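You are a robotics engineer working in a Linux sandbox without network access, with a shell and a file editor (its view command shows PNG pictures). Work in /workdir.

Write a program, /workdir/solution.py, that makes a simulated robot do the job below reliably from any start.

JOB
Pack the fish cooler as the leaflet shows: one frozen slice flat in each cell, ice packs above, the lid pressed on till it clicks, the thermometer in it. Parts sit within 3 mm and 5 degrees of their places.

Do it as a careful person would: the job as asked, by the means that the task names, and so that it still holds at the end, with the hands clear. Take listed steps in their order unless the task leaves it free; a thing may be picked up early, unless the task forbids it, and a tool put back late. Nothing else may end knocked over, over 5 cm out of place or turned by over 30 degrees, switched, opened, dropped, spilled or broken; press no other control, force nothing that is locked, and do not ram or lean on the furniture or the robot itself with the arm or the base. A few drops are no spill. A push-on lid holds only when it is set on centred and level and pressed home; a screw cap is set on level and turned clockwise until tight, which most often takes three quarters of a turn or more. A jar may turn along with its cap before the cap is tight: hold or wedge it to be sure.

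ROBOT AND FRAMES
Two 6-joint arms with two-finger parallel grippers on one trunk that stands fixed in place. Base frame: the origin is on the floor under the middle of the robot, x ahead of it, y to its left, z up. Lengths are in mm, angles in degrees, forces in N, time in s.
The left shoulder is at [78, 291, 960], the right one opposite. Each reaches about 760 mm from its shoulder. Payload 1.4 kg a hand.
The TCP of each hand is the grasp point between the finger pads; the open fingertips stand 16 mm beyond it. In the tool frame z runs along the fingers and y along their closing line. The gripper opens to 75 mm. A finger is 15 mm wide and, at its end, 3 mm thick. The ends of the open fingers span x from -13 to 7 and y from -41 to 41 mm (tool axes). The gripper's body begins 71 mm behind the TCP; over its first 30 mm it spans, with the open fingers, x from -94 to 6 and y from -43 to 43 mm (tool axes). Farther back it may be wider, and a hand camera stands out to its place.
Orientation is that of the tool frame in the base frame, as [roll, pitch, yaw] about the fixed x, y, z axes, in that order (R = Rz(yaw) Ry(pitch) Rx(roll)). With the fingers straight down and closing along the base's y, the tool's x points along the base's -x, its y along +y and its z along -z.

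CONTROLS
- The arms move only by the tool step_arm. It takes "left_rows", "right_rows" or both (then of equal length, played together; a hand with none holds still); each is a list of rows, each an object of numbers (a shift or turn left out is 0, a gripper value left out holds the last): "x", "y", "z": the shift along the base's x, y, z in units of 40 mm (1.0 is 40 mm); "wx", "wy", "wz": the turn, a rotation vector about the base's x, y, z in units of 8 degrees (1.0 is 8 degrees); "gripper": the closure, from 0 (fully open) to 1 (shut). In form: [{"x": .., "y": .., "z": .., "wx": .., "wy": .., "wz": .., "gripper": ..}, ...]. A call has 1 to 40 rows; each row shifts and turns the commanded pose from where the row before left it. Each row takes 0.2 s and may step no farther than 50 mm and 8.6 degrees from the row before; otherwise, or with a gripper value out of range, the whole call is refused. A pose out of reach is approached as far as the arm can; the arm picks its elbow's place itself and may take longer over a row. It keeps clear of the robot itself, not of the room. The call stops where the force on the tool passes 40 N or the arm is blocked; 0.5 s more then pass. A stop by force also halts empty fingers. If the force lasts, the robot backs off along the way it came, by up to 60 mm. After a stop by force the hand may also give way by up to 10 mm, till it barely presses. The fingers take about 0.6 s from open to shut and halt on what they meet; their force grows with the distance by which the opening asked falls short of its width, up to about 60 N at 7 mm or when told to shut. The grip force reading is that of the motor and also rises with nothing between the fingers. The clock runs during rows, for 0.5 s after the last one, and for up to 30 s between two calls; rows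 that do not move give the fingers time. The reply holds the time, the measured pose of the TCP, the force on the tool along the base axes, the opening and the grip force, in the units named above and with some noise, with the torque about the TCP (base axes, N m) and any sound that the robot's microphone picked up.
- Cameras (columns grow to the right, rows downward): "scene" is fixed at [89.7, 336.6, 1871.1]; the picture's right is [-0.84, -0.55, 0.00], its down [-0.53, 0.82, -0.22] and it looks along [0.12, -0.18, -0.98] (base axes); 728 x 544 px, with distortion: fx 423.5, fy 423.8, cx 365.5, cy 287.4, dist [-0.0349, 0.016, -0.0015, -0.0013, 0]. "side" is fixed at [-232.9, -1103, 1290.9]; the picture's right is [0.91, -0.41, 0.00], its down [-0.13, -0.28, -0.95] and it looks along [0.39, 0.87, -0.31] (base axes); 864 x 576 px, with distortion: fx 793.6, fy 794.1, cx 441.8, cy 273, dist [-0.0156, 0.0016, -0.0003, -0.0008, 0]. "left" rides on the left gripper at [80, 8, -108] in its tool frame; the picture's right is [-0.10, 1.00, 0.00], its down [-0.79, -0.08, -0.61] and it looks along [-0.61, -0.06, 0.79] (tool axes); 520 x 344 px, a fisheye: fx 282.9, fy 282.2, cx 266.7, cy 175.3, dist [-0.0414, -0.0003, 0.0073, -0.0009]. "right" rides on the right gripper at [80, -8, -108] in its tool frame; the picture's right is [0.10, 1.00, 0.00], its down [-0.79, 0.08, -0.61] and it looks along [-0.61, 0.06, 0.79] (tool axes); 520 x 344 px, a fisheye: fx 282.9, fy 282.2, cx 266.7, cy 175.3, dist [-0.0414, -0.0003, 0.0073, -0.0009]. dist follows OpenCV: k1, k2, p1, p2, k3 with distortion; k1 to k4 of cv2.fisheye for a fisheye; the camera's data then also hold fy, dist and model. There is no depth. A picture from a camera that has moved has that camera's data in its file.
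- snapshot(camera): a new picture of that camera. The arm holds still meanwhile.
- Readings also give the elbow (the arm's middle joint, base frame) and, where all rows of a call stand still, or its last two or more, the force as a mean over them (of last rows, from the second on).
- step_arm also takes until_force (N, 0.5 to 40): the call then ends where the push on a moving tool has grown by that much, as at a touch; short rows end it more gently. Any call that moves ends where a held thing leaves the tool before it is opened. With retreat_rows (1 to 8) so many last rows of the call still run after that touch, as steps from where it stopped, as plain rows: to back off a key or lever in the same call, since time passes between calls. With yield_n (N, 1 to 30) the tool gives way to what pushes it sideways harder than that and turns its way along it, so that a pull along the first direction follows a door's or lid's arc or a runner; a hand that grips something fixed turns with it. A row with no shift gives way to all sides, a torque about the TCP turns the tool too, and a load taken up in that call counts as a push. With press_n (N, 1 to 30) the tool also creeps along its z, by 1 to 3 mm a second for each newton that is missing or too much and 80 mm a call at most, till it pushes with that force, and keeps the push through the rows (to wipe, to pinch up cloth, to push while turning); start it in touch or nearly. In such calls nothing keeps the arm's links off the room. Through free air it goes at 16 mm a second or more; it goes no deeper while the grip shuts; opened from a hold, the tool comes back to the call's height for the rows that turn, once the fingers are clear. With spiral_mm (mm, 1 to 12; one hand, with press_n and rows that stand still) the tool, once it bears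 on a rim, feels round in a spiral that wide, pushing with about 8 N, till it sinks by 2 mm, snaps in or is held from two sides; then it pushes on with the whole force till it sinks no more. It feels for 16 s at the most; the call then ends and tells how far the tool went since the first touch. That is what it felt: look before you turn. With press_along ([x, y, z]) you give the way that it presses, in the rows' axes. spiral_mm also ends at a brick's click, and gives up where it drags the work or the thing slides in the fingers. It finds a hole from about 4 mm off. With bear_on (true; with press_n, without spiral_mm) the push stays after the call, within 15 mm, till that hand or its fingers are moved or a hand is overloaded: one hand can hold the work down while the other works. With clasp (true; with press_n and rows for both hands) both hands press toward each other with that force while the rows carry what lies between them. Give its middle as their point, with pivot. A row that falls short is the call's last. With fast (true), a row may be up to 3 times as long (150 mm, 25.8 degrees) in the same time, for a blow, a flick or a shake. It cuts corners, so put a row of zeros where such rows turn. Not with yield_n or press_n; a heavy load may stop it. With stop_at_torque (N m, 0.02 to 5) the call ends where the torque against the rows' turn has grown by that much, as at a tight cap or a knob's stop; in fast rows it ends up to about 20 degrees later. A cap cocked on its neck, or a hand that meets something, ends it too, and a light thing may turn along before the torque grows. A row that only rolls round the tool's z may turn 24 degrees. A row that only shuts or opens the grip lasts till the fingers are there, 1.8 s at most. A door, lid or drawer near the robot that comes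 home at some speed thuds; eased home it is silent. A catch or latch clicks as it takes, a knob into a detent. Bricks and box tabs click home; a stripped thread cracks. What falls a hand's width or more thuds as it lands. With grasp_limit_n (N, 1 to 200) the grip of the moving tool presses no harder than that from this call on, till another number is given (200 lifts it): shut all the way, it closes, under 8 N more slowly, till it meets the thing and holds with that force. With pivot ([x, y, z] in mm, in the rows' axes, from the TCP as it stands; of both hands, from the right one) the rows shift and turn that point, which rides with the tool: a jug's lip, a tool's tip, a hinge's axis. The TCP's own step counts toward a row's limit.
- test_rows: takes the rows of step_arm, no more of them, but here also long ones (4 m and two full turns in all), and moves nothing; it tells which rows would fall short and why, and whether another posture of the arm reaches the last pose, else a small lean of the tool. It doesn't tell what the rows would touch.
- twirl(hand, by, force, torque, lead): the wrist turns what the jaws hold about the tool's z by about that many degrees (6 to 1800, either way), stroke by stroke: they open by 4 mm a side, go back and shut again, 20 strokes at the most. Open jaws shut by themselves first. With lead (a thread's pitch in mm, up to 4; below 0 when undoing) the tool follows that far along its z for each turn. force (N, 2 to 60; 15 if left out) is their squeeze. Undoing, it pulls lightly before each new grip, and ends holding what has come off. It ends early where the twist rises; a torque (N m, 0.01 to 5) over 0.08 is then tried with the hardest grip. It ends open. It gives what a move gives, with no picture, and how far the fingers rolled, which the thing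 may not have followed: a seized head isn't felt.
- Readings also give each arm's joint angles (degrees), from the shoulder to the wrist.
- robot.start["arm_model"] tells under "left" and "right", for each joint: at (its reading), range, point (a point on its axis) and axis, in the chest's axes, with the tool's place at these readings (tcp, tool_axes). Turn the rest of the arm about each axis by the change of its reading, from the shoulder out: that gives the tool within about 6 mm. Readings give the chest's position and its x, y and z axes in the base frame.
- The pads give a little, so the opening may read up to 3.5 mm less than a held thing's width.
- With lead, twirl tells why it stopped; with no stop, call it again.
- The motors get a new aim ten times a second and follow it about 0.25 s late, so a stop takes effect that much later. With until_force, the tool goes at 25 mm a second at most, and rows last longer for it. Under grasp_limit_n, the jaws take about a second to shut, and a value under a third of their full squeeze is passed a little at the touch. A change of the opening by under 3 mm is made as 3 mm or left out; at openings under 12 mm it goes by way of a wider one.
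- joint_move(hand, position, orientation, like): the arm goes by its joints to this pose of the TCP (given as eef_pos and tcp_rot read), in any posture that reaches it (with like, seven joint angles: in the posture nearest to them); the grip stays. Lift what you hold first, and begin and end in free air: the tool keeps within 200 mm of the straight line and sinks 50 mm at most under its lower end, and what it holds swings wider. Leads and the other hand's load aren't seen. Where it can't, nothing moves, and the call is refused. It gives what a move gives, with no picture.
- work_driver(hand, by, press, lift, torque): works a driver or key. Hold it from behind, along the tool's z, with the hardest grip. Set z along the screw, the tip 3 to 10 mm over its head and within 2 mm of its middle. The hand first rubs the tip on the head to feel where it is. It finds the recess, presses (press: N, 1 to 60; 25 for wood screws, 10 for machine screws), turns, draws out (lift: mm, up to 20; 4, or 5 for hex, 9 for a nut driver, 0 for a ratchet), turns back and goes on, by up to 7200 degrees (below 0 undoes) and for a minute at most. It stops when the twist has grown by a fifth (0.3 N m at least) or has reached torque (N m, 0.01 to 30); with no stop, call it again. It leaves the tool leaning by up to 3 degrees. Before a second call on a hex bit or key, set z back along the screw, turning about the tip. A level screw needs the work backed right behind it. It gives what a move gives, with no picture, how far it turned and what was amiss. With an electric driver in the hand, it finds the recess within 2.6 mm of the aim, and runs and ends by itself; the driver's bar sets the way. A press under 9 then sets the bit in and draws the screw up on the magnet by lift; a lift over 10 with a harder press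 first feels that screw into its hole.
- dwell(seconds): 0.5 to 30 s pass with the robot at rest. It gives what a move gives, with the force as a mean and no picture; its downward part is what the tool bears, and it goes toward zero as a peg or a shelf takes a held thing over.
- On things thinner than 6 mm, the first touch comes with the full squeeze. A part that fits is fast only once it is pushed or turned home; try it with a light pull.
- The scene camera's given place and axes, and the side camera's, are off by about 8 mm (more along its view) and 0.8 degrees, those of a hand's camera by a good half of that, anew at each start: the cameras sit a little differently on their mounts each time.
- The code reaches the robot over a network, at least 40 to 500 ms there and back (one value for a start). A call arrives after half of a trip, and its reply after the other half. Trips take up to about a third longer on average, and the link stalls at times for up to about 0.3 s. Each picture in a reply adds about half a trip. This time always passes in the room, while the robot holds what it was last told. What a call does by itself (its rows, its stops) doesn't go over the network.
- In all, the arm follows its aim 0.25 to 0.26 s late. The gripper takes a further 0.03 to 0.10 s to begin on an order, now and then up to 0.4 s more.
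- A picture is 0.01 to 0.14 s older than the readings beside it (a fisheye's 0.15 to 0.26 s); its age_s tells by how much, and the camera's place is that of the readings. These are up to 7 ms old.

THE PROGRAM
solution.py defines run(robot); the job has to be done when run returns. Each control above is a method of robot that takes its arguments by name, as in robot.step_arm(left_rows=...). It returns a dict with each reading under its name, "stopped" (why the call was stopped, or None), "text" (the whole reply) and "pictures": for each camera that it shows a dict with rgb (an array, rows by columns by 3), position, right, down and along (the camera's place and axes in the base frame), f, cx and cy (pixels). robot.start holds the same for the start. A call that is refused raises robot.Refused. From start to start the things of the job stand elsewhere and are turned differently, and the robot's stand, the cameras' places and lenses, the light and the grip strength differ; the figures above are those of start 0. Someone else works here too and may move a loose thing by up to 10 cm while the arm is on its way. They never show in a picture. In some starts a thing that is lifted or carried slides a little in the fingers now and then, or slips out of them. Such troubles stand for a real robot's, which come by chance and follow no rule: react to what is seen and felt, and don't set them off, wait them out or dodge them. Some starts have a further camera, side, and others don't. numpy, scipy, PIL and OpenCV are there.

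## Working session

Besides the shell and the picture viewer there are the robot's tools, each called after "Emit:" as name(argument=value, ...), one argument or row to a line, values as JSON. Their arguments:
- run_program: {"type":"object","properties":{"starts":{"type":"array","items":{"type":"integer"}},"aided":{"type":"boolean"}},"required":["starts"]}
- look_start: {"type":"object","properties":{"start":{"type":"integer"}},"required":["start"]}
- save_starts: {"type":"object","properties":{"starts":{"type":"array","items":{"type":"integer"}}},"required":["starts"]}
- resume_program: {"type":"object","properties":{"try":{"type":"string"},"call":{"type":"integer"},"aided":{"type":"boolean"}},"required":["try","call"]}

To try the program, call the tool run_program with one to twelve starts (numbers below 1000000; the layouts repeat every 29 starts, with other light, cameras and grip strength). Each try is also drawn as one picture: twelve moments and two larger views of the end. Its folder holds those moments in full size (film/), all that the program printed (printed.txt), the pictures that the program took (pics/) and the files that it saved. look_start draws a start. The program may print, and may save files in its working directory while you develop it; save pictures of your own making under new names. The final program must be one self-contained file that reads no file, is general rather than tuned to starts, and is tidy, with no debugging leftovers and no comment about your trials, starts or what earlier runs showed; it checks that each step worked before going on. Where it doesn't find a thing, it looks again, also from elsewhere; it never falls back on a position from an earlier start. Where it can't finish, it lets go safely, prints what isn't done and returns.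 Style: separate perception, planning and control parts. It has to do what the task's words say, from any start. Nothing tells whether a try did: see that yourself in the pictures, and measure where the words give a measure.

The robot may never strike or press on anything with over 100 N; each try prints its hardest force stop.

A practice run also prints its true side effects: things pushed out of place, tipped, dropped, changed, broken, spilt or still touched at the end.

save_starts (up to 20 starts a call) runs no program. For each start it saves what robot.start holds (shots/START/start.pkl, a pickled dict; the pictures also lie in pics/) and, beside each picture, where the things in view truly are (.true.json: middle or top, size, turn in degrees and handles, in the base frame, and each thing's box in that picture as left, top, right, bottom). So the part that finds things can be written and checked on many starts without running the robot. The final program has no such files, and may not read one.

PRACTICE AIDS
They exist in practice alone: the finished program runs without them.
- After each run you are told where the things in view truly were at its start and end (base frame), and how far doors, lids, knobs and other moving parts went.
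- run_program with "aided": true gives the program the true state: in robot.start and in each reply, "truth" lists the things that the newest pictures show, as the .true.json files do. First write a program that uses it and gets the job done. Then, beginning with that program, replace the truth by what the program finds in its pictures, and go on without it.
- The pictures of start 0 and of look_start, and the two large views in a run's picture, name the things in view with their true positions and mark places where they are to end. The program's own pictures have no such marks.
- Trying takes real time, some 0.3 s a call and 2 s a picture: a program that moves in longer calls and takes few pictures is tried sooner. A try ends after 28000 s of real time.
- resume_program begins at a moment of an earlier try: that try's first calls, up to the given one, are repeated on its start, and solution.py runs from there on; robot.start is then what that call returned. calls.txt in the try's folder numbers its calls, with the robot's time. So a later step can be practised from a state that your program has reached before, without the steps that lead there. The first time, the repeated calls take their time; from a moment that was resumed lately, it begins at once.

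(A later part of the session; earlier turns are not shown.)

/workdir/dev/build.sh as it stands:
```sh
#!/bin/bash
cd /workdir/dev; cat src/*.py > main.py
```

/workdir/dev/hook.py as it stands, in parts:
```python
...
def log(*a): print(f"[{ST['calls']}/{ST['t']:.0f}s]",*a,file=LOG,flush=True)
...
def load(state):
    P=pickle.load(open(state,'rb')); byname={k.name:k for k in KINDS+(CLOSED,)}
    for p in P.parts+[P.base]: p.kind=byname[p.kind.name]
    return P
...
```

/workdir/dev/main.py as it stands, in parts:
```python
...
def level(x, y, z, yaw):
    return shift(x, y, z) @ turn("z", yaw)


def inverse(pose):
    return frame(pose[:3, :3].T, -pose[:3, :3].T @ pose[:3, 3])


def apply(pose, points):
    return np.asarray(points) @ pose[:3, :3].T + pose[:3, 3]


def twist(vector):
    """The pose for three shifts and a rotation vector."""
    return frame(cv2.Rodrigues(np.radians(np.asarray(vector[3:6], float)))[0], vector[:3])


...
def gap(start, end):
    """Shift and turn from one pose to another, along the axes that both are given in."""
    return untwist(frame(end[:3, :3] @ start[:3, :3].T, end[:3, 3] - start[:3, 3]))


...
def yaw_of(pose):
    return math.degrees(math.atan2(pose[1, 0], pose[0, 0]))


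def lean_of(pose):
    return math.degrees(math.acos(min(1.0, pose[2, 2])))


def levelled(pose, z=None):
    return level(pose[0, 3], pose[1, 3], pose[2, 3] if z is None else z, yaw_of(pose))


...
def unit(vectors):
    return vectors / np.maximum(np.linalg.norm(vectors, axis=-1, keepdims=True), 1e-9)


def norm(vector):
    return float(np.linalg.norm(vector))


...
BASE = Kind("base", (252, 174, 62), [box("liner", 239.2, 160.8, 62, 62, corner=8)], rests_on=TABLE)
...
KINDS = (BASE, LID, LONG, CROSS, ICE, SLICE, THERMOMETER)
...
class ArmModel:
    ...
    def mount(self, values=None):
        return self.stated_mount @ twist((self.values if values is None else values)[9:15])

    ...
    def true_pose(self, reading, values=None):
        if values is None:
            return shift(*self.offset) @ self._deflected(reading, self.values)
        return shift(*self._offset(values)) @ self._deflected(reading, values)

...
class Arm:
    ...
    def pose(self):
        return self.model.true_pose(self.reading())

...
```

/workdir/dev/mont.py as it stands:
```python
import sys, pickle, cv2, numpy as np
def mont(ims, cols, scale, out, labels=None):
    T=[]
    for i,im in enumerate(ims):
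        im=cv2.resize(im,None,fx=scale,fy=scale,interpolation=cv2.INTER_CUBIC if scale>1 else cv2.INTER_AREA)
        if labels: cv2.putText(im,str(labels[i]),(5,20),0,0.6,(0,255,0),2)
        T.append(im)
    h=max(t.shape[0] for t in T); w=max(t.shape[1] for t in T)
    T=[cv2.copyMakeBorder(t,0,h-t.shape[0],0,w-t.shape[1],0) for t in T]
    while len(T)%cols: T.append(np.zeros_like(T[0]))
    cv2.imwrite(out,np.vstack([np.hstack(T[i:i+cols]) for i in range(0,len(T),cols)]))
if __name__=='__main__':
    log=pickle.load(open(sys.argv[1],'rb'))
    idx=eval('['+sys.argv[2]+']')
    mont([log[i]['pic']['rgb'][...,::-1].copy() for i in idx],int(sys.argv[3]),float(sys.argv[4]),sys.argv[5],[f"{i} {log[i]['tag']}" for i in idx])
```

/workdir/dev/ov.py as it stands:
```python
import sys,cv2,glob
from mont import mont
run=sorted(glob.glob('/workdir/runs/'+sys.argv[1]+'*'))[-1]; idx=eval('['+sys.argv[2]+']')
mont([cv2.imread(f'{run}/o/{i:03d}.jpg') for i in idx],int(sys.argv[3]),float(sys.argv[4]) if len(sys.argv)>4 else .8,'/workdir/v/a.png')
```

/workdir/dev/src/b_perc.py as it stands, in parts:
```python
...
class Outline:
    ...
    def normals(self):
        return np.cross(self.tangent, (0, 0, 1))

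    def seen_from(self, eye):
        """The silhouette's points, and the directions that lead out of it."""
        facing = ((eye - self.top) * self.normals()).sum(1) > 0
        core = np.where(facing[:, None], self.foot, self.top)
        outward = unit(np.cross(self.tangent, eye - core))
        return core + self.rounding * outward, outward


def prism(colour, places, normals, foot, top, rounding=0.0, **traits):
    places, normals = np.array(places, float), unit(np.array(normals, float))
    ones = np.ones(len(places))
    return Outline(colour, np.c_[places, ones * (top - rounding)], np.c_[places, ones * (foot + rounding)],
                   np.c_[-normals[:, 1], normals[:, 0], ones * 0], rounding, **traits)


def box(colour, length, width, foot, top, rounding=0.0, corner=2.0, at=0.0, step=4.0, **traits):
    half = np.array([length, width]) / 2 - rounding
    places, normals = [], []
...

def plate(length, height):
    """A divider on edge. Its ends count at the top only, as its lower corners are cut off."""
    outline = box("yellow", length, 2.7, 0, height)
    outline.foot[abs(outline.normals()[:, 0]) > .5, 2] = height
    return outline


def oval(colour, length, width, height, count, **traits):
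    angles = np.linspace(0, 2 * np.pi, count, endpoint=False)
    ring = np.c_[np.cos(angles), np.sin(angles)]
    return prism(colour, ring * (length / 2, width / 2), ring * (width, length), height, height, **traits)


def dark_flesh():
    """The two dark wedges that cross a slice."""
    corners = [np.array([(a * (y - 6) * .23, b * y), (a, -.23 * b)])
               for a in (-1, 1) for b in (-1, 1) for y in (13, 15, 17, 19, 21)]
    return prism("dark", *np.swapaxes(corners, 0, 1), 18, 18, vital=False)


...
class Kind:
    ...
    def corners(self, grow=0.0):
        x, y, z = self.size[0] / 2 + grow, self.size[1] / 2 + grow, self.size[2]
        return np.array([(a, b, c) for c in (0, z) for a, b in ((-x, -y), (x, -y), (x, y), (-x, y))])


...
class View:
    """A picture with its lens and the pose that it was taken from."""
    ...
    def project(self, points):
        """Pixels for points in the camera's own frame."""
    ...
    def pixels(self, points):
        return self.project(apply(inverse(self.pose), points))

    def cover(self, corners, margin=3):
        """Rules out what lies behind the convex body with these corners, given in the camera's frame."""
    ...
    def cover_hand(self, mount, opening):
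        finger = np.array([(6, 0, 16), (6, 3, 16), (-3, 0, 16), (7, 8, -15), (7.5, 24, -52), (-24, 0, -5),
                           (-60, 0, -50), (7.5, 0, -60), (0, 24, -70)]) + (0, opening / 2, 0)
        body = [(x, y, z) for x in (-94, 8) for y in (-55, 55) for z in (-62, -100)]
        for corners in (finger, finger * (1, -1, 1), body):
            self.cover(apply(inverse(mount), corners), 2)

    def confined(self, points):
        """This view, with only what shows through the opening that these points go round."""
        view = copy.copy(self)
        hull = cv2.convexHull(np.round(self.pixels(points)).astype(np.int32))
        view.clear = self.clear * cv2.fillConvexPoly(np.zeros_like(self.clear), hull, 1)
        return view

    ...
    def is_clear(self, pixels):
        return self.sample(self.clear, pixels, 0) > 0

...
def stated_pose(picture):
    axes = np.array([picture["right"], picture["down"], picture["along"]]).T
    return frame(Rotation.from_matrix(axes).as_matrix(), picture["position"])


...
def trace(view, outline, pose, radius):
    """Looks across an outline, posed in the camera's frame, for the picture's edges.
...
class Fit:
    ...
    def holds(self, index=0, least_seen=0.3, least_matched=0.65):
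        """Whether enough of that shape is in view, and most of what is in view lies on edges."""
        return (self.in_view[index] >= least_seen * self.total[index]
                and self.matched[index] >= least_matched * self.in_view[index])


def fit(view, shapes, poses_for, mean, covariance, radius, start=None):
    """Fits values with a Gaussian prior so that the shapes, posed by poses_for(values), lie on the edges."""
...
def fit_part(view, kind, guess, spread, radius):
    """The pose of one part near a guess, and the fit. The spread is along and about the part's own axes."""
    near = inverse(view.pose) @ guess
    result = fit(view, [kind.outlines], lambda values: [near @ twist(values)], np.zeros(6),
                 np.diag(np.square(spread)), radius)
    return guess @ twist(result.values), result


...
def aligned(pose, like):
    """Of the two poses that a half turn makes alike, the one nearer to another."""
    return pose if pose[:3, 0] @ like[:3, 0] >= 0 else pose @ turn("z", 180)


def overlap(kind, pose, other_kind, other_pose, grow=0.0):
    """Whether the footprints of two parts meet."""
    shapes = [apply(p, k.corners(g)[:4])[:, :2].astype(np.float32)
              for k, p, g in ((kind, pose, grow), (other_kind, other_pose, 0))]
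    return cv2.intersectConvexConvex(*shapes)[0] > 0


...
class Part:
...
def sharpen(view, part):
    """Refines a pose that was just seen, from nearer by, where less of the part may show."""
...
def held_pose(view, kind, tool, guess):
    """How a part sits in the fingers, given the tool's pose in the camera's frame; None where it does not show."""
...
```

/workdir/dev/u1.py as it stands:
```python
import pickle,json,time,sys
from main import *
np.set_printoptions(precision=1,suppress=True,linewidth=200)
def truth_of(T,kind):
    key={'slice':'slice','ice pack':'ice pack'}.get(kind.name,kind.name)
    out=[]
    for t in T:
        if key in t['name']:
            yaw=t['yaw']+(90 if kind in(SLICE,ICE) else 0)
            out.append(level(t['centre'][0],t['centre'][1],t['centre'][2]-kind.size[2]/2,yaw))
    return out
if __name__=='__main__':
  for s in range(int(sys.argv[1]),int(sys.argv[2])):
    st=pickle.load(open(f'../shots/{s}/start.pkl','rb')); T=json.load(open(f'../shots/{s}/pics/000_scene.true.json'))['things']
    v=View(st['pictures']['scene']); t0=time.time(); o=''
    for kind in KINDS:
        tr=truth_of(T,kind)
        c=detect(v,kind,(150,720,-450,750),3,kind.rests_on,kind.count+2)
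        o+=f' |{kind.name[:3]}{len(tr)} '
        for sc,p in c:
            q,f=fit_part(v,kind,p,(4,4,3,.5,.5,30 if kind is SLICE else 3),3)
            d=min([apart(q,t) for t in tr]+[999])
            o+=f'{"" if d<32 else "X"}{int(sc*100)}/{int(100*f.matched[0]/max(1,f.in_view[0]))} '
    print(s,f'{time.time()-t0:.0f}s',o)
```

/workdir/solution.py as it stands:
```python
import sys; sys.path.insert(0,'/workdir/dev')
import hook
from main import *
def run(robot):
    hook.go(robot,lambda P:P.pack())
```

```bash
cd /workdir/dev; sed -n 146,180p ../runs/010_start19/log.txt | cut -c1-150; cat > w4.py <<'E'
import sys,glob,pickle
from u1 import *
K={k.name:k for k in KINDS}
def rawview(run,i):
    d=pickle.load(open(glob.glob(f'../runs/{run}*')[0]+f'/raw/{i:03d}.pkl','rb')); m=d['model']
    tool=m.true_pose(stated_pose(d['pic'])@inverse(m.stated_mount)); v=View(d['pic'],tool@m.mount()); v.cover_hand(m.mount(),d['reply'][m.hand+'_grip_width'])
    return d,m,tool,v
if __name__=='__main__':
  run=sys.argv[1]
  for i in eval(sys.argv[2]):
    d,m,tool,v=rawview(run,i)
    if not d['load']: continue
    k=K[d['load'][0]]; hp=held_pose(v,k,inverse(m.mount()),d['load'][1])
    if hp is None: print(i,'none'); continue
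    v.cover(apply(inverse(m.mount())@hp,k.corners(1)))
    B=Part(BASE,d['base']); sharpen(v,B); sharpen(v,B)
    e=inverse(B.pose)@tool@hp; tb=truth_of(d['truth'],BASE); tp=truth_of(d['truth'],k)
    if not tb or not tp: print(i,'no truth'); continue
    tb=aligned(tb[0],B.pose); t=min((inverse(tb)@t for t in tp),key=lambda t:norm(t[:3,3]-e[:3,3]))
    print(i,k.name,'est',e[:3,3],'truth',t[:3,3],'err',e[:3,3]-t[:3,3],'yaw %.1f'%yaw_of(inverse(aligned(t,e))@e),'lean %.1f %.1f'%(lean_of(e),lean_of(B.pose)),'bz %.1f'%B.pose[2,3])
E
python3 w4.py 010_start19 "range(20,70)"
```

```text
[192/291s] MOVE slice left tilt 10 cost 0.2 (374.0 -39.9 744.0 y6.0 l0.0) -> (-76.7 -37.6 12.0 y-90.0 l0.0) seat 0
[193/292s]    grip 66 -> 65.8 0.1
[195/296s] PIC 36 left take_hold
[195/296s]    refit slice m48/48/48 s0.4 (373.8 -38.9 743.7 y6.2 l0.0) d[-0.1  1.1 -0.3  0.   0.   0.2]
[197/299s]    settle 1 [-1.  -0.8  0.1  0.   0.1  0.1] lag 6.1 
[198/299s] PIC 37 left take_hold
[198/299s]    refit slice m47/48/48 s0.7 (374.6 -38.6 743.9 y6.3 l0.1) d[0.9 0.3 0.2 0.  0.  0.1]
[200/301s]    settle 2 [ 0.3 -0.4  1.  -0.2 -0.1 -0.1] lag 3.4 
[203/304s]    lower 3 [ 0.2 -1.4  2.5 -0.3 -0.2 -0.1] lag 2.7 [-2.0, 1.1, 0.0]
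[206/307s]    settle 3 [ 0.4 -0.8  1.2 -0.1 -0.3  0. ] lag -1.8 
[207/309s]    grip 0 -> 49.0 16.4
[210/315s] PIC 38 left place
[210/315s]    load m29/34/48 s1.2 [ 1.2  0.   0.9  0.   0.3 -0. ]
[210/315s]    refit base m126/126/182 s1.0 (440.0 280.0 739.8 y92.3 l0.2) d[-1.9 -0.2 -0.3  0.1  0.3 -0.3]
[213/319s]    lower 2 [-0.2  0.1  1.3 -0.   0.2  0.1] lag 2.1 [0.1, 0.4, -0.1]
[213/319s]    settle 0 [-0.2  0.1  1.3 -0.   0.2  0.1] lag 2.1 
[214/319s] PIC 39 left place
[214/319s]    load m28/34/48 s0.4 [-0.1  0.   0.   0.1  0.5  0.1]
[214/319s]    refit base m62/62/182 s1.0 (440.8 279.4 740.1 y92.2 l0.2) d[-0.6 -0.7  0.3 -0.1  0.1 -0.1]
[214/319s]    settle 0 [ 0.2 -0.5 -0.5 -0.2 -0.3 -0.1] lag 2.1 
[218/324s]    lower 4 [ 1.   0.4 -0.2  0.  -0.1 -0. ] lag 3.8 [0.2, 1.0, 0.0]
[221/327s]    settle 3 [-0.1  0.5  0.7  0.   0.2  0.1] lag 0.5 
[222/327s] PIC 40 left place
[222/327s]    load m27/35/48 s0.2 [ 0.1  0.  -0.1  0.   0.1  0. ]
[222/327s]    refit base m57/57/182 s0.7 (441.2 280.2 740.1 y92.2 l0.2) d[ 0.8 -0.5  0.1 -0.   0.   0. ]
[223/328s]    settle 1 [-0.1  0.  -1.3 -0.   0.   0. ] lag 1.6 
[225/330s]    lower 2 [ 0.6 -0.1 -0.3  0.1 -0.2  0. ] lag 4.1 [0.7, -0.9, 0.2]
[226/331s]    grip 54 -> 53.9 0.0
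[227/333s] STATE 227 slice
[228/334s]    grip 75 -> 74.8 0.1
[230/336s] PIC 41 left examine
[230/336s]    refit base m167/167/182 s0.6 (440.2 278.0 740.1 y92.2 l0.1) d[-2.1  1.1 -0.  -0.1 -0.  -0. ]
[230/336s]    refit slice m46/48/48 s0.8 (480.0 203.1 751.3 y-178.2 l0.5) d[ 0.7 -0.3 -1.  -0.  -0.4 -0.4]
[230/336s]    refit slice m46/48/48 s0.5 (479.4 203.1 752.2 y-178.3 l0.1) d[ 0.6 -0.  -0.   0.  -0.  -0.1]
[230/336s]   SEAT slice [-76.7 -37.6] [ 1.4 -0.3 -0.   0.  -0.  -0.5] truth [ 3.2 -0.5  0.  -1. ]
22 long divider est [ 17.2 158.2 129.3] truth [ 18.5 158.4 128. ] err [-1.3 -0.2  1.3] yaw 0.1 lean 0.7 0.2 bz 739.4
23 long divider est [-3.4  0.5 66.9] truth [-3.   1.1 68. ] err [-0.4 -0.6 -1.1] yaw -0.3 lean 0.1 0.1 bz 740.5
24 long divider est [-0.4 -1.3 46.1] truth [-0. -1. 47.] err [-0.4 -0.3 -0.9] yaw 0.1 lean 0.4 0.1 bz 740.4
28 cross divider est [-158.3   22.6  151.1] truth [-158.3   23.5  153. ] err [-0.  -1.  -1.9] yaw 0.2 lean 0.1 0.3 bz 739.9
29 cross divider est [-42.    0.4  67.5] truth [-41.    1.4  70. ] err [-1.  -1.1 -2.5] yaw 0.4 lean 1.6 0.2 bz 740.4
33 cross divider est [159.1 -20.1 130.9] truth [159.4 -19.6 133. ] err [-0.3 -0.5 -2.1] yaw 0.3 lean 1.7 0.3 bz 740.2
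34 cross divider est [38.2  0.2 69.8] truth [38.   0.7 71. ] err [ 0.1 -0.4 -1.2] yaw -0.3 lean 0.3 0.2 bz 740.1
38 slice est [-39.   52.8 117. ] truth [-40.1  55.4 118. ] err [ 1.1 -2.6 -1. ] yaw 0.4 lean 0.7 0.2 bz 739.8
39 slice est [-76.3 -37.3  67. ] truth [-76.2 -34.4  68. ] err [-0.  -2.9 -1. ] yaw 1.1 lean 0.4 0.2 bz 740.2
40 slice est [-77.8 -37.1  20. ] truth [-78.2 -34.3  21. ] err [ 0.5 -2.8 -1. ] yaw 0.9 lean 0.1 0.2 bz 740.1
47 slice est [ -0.4  52.1 113.7] truth [ -0.1  55.  115. ] err [-0.3 -2.9 -1.3] yaw 0.9 lean 0.8 0.1 bz 740.3
48 slice est [ -0.1 -35.8  66.6] truth [ -0.2 -34.   68. ] err [ 0.1 -1.8 -1.4] yaw 0.6 lean 0.7 0.1 bz 740.1
49 slice est [  0.8 -37.4  19.6] truth [  0.8 -35.   21. ] err [ 0.  -2.3 -1.4] yaw 1.0 lean 0.0 0.1 bz 740.4
59 slice est [156.   47.1 157.9] truth [156.8  49.6 158. ] err [-0.8 -2.4 -0.1] yaw 1.3 lean 0.9 0.1 bz 740.5
60 none
61 slice est [161.8  40.  160.2] truth [162.6  43.4 161. ] err [-0.8 -3.3 -0.8] yaw 1.4 lean 0.5 0.1 bz 740.1
62 none
63 none
64 slice est [-408.1   78.8   40.4] truth [-404.3   83.2   41. ] err [-3.7 -4.4 -0.6] yaw 0.4 lean 0.2 0.1 bz 740.1
67 slice est [159.3  47.6 161.4] truth [159.9  50.5 162. ] err [-0.5 -2.8 -0.6] yaw 0.6 lean 0.7 0.1 bz 740.3
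68 none
69 slice est [160.1  42.1 157.1] truth [160.6  44.4 158. ] err [-0.5 -2.3 -0.9] yaw 1.2 lean 0.4 0.1 bz 740.0
```

```bash
cd /workdir/dev; cat > w5.py <<'E'
from w4 import *
from scipy.optimize import least_squares
run='010_start19'
L=[l for l in open('../runs/010_start19/log.txt') if ' PIC ' in l and 'left' in l]
idx=[int(l.split()[2]) for l in L if int(l[1:].split('/')[0])>=356 and ('place' in l or 'examine' in l)]
obs=[]
for i in idx[:70]:
    d,m,tool,v=rawview(run,i)
    if d['load'] and d['load'][0]!='slice': continue
    if d['load']: v.cover(apply(inverse(m.mount())@d['load'][1],SLICE.corners(3)))
    b,f=fit_part(v,BASE,d['base'],(3,3,3,.7,.7,1),6)
    if f.matched[0]<100: continue
    for k,seat in enumerate((level(-76.7,-35,12,90),level(0,-36,12,90))):
        c=v.confined(apply(b,[(x,y,62) for x in(-114,114) for y in(-75,75)]))
        p,g=fit_part(c,SLICE,b@seat,(3,3,3,1,1,3),5)
        if g.matched[0]>36 and v.is_clear(v.pixels(apply(p,[(0,0,18)])))[0]:
            e=inverse(b)@p; top=apply(e,[(0,0,18)])[0]; eye=(inverse(b)@v.pose)[:3,3]
            obs.append((k,eye,top,i))
seen=set()
for k,eye,top,i in obs:
    key=(k,)+tuple((eye/15).round())
    if key not in seen: seen.add(key); print(k,i,eye.round(),top)
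for k in (0,1):
    A=np.zeros((3,3)); b=np.zeros(3)
    for kk,eye,top,i in obs:
        if kk==k: u=unit(top-eye); P=np.eye(3)-np.outer(u,u); A+=P; b+=P@top
    if A.any(): print(k,np.linalg.solve(A,b).round(2))
print([t for t in d['truth'] if 'base' in t['name'] or t['centre'][2]==761])
E
python3 w5.py; python3 ov.py 010_start19 40,41,60,62 2 1
```

```text
0 56 [-33. 139. 302.] [-76.4 -35.8  30.1]
1 56 [-33. 139. 302.] [ -0.9 -36.4  29.9]
1 59 [162. 171. 247.] [ -2.  -36.8  30.9]
1 61 [167. 163. 251.] [ -2.2 -36.7  30.8]
0 92 [ 45. 163. 203.] [-77.6 -37.1  30.2]
0 94 [ 45. 163. 202.] [-77.7 -37.2  30. ]
1 161 [-72. 148. 229.] [ -0.8 -36.9  30.2]
0 [-76.  -34.5  32.4]
1 [ -1.2 -35.6  31.9]
[{'name': 'blue cooler base', 'centre': [419.0, 276.0, 771.0], 'size': [252.0, 174.0, 62.0], 'yaw': -88.0, 'tilt': 0, 'foot_top_z': [740.0, 802.0]}, {'name': 'frozen fish slice', 'centre': [455.0, 275.0, 761.0], 'size': [50.0, 62.0, 18.0], 'yaw': -89.0, 'tilt': 0, 'foot_top_z': [752.0, 770.0]}, {'name': 'frozen fish slice', 'centre': [456.0, 200.0, 761.0], 'size': [50.0, 62.0, 18.0], 'yaw': -89.0, 'tilt': 0, 'foot_top_z': [752.0, 770.0]}, {'name': 'round thermometer', 'centre': [264.0, 479.0, 761.0], 'size': [36.0, 36.0, 28.0], 'yaw': -89.0, 'tilt': 0, 'foot_top_z': [747.0, 775.0]}]
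```

View /workdir/v/a.png

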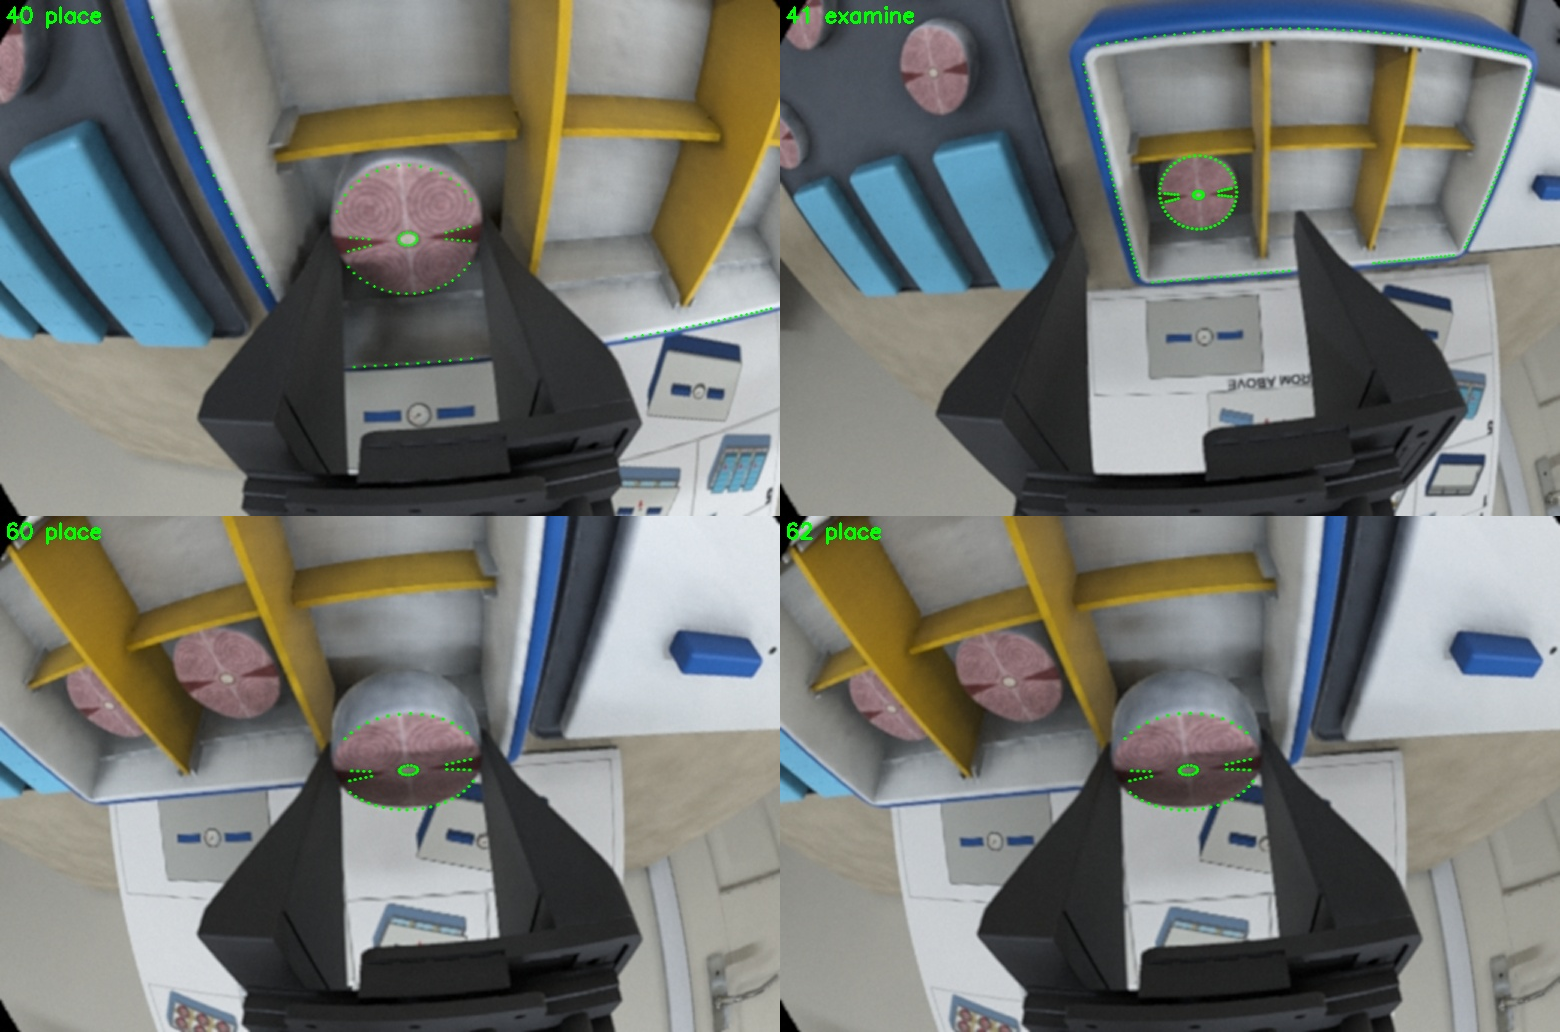

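```bash
cd /workdir/dev; python3 - <<'E'
p='src/b_perc.py'; s=open(p).read()
s=s.replace('''        return core + self.rounding * outward, outward
''','''        return core + self.rounding * outward, outward


class Seam(Outline):
    """The groove between two rounded walls; the nearer of them bounds what is seen."""

    def seen_from(self, eye):
        side = np.sign(((eye - self.top) * self.normals()).sum(1))[:, None]
        core = self.top + self.rounding * (side * self.normals() - (0, 0, 1))
        outward = unit(np.cross(self.tangent, eye - core))
        return core - side * self.rounding * outward, outward
''')
s=s.replace('''def plate(length, height):''','''def seam(colour, length, width, height, rounding):
    line = box(colour, length, width, height, height, corner=8)
    return Seam(colour, line.top, line.foot, line.tangent, rounding)


def plate(length, height):''')
open(p,'w').write(s)
E
./build.sh; cat > w6.py <<'E'
"""bundle adjustment of shape parameters against truth"""
from w4 import *
import os,main
from scipy.sparse import lil_matrix
def fixed(kind_outlines,n): return kind_outlines
def dflesh(z):
    o=dark_flesh(); o.top[:,2]=z; o.foot[:,2]=z; return o
def fbox(colour,L,W,L0,W0,foot,top,r,**k):
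    o=box(colour,L0,W0,foot,top,0,**k); n=o.normals()
    for a in (o.top,o.foot): a[:,:2]+=n[:,:2]*((L-L0)/2-r,(W-W0)/2-r)
    o.top[:,2]-=r; o.foot[:,2]+=r if foot!=top else -r; o.rounding=r; return o
def fseam(L,W,z,r):
    o=fbox('liner',L,W,239.2,160.8,z,z,0,corner=8); return Seam('liner',o.top,o.foot,o.tangent,r)
def fplate(L,L0,w,h,top):
    o=fbox('yellow',L,w,L0,2.7,0,top,0); o.foot[abs(o.normals()[:,0])>.5,2]=top; return o
def shifted(o,x):
    o.top[:,0]+=x; o.foot[:,0]+=x; return o
def sl(p):
    o=oval('pink',p[0],p[1],p[2],48,slack=.5); o.rounding=p[3]
    return [o,dflesh(p[4]),oval('white',p[5],p[5],p[6],16,vital=False)]
SH={'base':([239.2,160.8,62,1.],[2,2,.3,2],lambda p:[fseam(*p)]),
    'slice':([60.8,48.9,18,0,18,6.2,18],[2,2,2,2,.3,1,2],sl),
    'ice pack':([148.3,56.4,0,20,5],[2,2,2,2,2],lambda p:[fbox('cyan',p[0],p[1],148.3,56.4,p[2],p[3],p[4],corner=7)]),
    'lid':([54.4,14,18,36,1,56.3,5.8,18],[2,2,2,2,1,2,1,2],lambda p:[shifted(fbox('blue',p[0],p[1],54.4,14,p[2],p[3],p[4],step=2.5,corner=3),a*p[5]) for a in(-1,1)]+[oval('dark',p[6],p[6],p[7],12,vital=False)]),
    'long divider':([225.5,2.7,24],[1,1,1],lambda p:[fplate(p[0],225.5,p[1],24,p[2])]),
    'cross divider':([147.7,2.7,42],[1,1,1],lambda p:[fplate(p[0],147.7,p[1],42,p[2])]),
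    'thermometer':([34.4,28,3.5,28.4],[2,2,1,2],lambda p:[oval('white',p[0],p[0],p[1],32,slack=.5),oval('dark',p[2],p[2],p[3],24,vital=False)])}
def gather(runs):
    pics=[]; objs={}
    for run in runs:
        R=glob.glob(f'../runs/{run}')[0]; last=None
        for l in open(R+'/log.txt'):
            if ' PIC ' not in l or 'scene' in l: continue
            i=int(l.split()[2]); tag=l.split()[4]
            if tag not in('calibrate','examine'): continue
            d,m,tool,v=rawview(run,i)
            if tag=='calibrate':
                st=hook.load(sorted(glob.glob(R+'/state_*.pkl'),key=lambda f:int(f.split('_')[-1][:-4]))[0]); m=st.models[m.hand]
                tool=m.true_pose(stated_pose(d['pic'])@inverse(m.stated_mount)); v=View(d['pic'],tool@m.mount()); v.cover_hand(m.mount(),75); bp=st.base.pose
                tb=[t for t in pickle.load(open(R+'/raw/001.pkl','rb'))['truth']]; tb=truth_of(tb,BASE)[0]
            else:
                bp=d['base']; tb=truth_of(d['truth'],BASE)
                if not tb: continue
                tb=tb[0]
            if last is not None and norm(gap(last,v.pose))<8: continue
            last=v.pose.copy()
            v.pose=aligned(tb,bp)@inverse(levelled(bp,740))@v.pose
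            items=[(k,t) for k in KINDS for t,raw in zip(truth_of(d['truth'],k),[t for t in d['truth'] if k.name in t['name']]) if raw['tilt']==0 and norm(t[:3,3]-v.pose[:3,3])<380 and v.is_clear(v.pixels(apply(t,k.outlines[0].top))).mean()>.35]
            if len({k for k,t in items})<2: continue
            W=inverse(v.pose)
            f=max((fit(v,[k.outlines for k,t in items],lambda x:[twist(x)@W@t for k,t in items],np.zeros(6),np.diag([5,5,3,1,1,1.])**2,r) for r in(6,14)),key=lambda f:f.matched.sum())
            v.pose=inverse(twist(f.values)@W); good=[]
            for k,t in items:
                vv=v.confined(apply(tb,[(x,y,62) for x in(-114,114) for y in(-75,75)])) if k is not BASE and overlap(k,t,BASE,tb,-1) else v
                p,g=fit_part(vv,k,t,(1,1,.5,.2,.2,1),3)
                if g.holds(least_matched=.75) and g.surprise<4:
                    key=(run,k.name)+tuple(t[:3,3])+(round(yaw_of(t)),); objs.setdefault(key,dict(t=t,x=np.zeros(3),kind=k.name)); good.append((key,vv))
            if len({k[1] for k,_ in good})>=2: pics.append(dict(W=inverse(v.pose),x=np.zeros(6),items=good,tag=(run,i)))
    return pics,objs
import hook
def solve(pics,objs):
    G={k:np.array(v[0],float) for k,v in SH.items()}; off={}; n=0
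    for k in G: off[k]=n; n+=len(G[k])
    for o in objs.values(): o['i']=n; n+=3
    for p in pics: p['i']=n; n+=6
    for it,R in enumerate((3,2,2,2)):
        H=np.zeros((n,n)); g=np.zeros(n); res={k:[] for k in G}
        ol={k:SH[k][2](G[k]) for k in G}; old={k:[SH[k][2](G[k]+1e-3*e) for e in np.eye(len(G[k]))] for k in G}
        def prior(i,x,s): idx=np.arange(i,i+len(x)); H[idx,idx]+=1/np.square(s); g[idx]+=x/np.square(s)
        for k in G: prior(off[k],G[k]-SH[k][0],SH[k][1])
        for o in objs.values(): prior(o['i'],o['x'],[.7,.7,.35] if o['kind']=='slice' else [.35,.35,.35])
        for p in pics:
            prior(p['i'],p['x'],[5,5,5,2,2,2])
            for key,v in p['items']:
                o=objs[key]; k=o['kind']; T=lambda cx,ox: twist(cx)@p['W']@o['t']@level(ox[0],ox[1],0,ox[2])
                tr=[trace(v,a,T(p['x'],o['x']),R) for a in ol[k]]
                def rs(ols,cx,ox):
                    P=T(cx,ox); eye=inverse(P)[:3,3]
                    return np.concatenate([((v.project(apply(P,a.seen_from(eye)[0]))-t[1])*t[2]).sum(1)[t[4]] for a,t in zip(ols,tr)])
                r=rs(ol[k],p['x'],o['x']); sg=np.concatenate([np.full(t[4].sum(),.5+a.slack) for a,t in zip(ol[k],tr)]); w=1/(1+(r/sg)**2)**2/sg**2/4; res[k]+=list(abs(r))
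                J=np.array([rs(a,p['x'],o['x'])-r for a in old[k]]+[rs(ol[k],p['x'],o['x']+1e-3*e)-r for e in np.eye(3)]+[rs(ol[k],p['x']+1e-3*e,o['x'])-r for e in np.eye(6)]).T/1e-3
                idx=np.r_[off[k]+np.arange(len(G[k])),o['i']+np.arange(3),p['i']+np.arange(6)]
                H[np.ix_(idx,idx)]+=J.T@(w[:,None]*J); g[idx]+=J.T@(w*r)
        C=np.linalg.inv(H); dx=-C@g
        for k in G: G[k]+=dx[off[k]:][:len(G[k])]
        for o in objs.values(): o['x']+=dx[o['i']:][:3]
        for p in pics: p['x']+=dx[p['i']:][:6]
    for k in G: print(k,G[k].round(2).tolist(),'sd',np.sqrt(np.diag(C))[off[k]:][:len(G[k])].round(2).tolist(),len(res[k]),'res %.2f'%np.median(res[k] or [0]))
    X=np.array([o['x'] for o in objs.values() if o['kind']=='slice' and o['x'].any()]); print('slice offsets',len(X),X.mean(0).round(2).tolist(),X.std(0).round(2).tolist())
if __name__=='__main__':
    pics,objs=gather(sys.argv[1:]); print(len(pics),len(objs)); solve(pics,objs)
E
time python3 w6.py 010_start0 010_start19 010_start5 010_start28
```

```text
64 80
base [239.79, 160.99, 61.44, 1.49] sd [0.23, 0.17, 0.24, 0.44] 4886 res 0.08
slice [59.97, 48.49, 17.54, -0.05, 18.22, 4.86, 18.22] sd [0.44, 0.47, 0.21, 0.19, 0.2, 0.06, 0.2] 10880 res 0.27
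ice pack [146.22, 55.5, 0.92, 19.91, 3.93] sd [0.18, 0.11, 0.33, 0.32, 0.48] 6294 res 0.11
lid [54.84, 14.59, 18.03, 34.79, 1.14, 55.99, 6.04, 17.85] sd [0.35, 0.17, 0.75, 0.71, 0.85, 0.19, 0.26, 0.52] 819 res 0.19
long divider [225.35, 2.86, 23.51] sd [0.39, 0.14, 0.29] 1433 res 0.12
cross divider [147.67, 3.24, 41.52] sd [0.51, 0.09, 0.22] 1318 res 0.17
thermometer [32.62, 27.77, 3.54, 27.68] sd [0.45, 0.55, 0.25, 0.47] 224 res 0.19
slice offsets 27 [0.2, 0.1, 0.06] [0.25, 0.21, 0.06]
real	0m29.927s
user	0m30.065s
sys	0m0.408s
```

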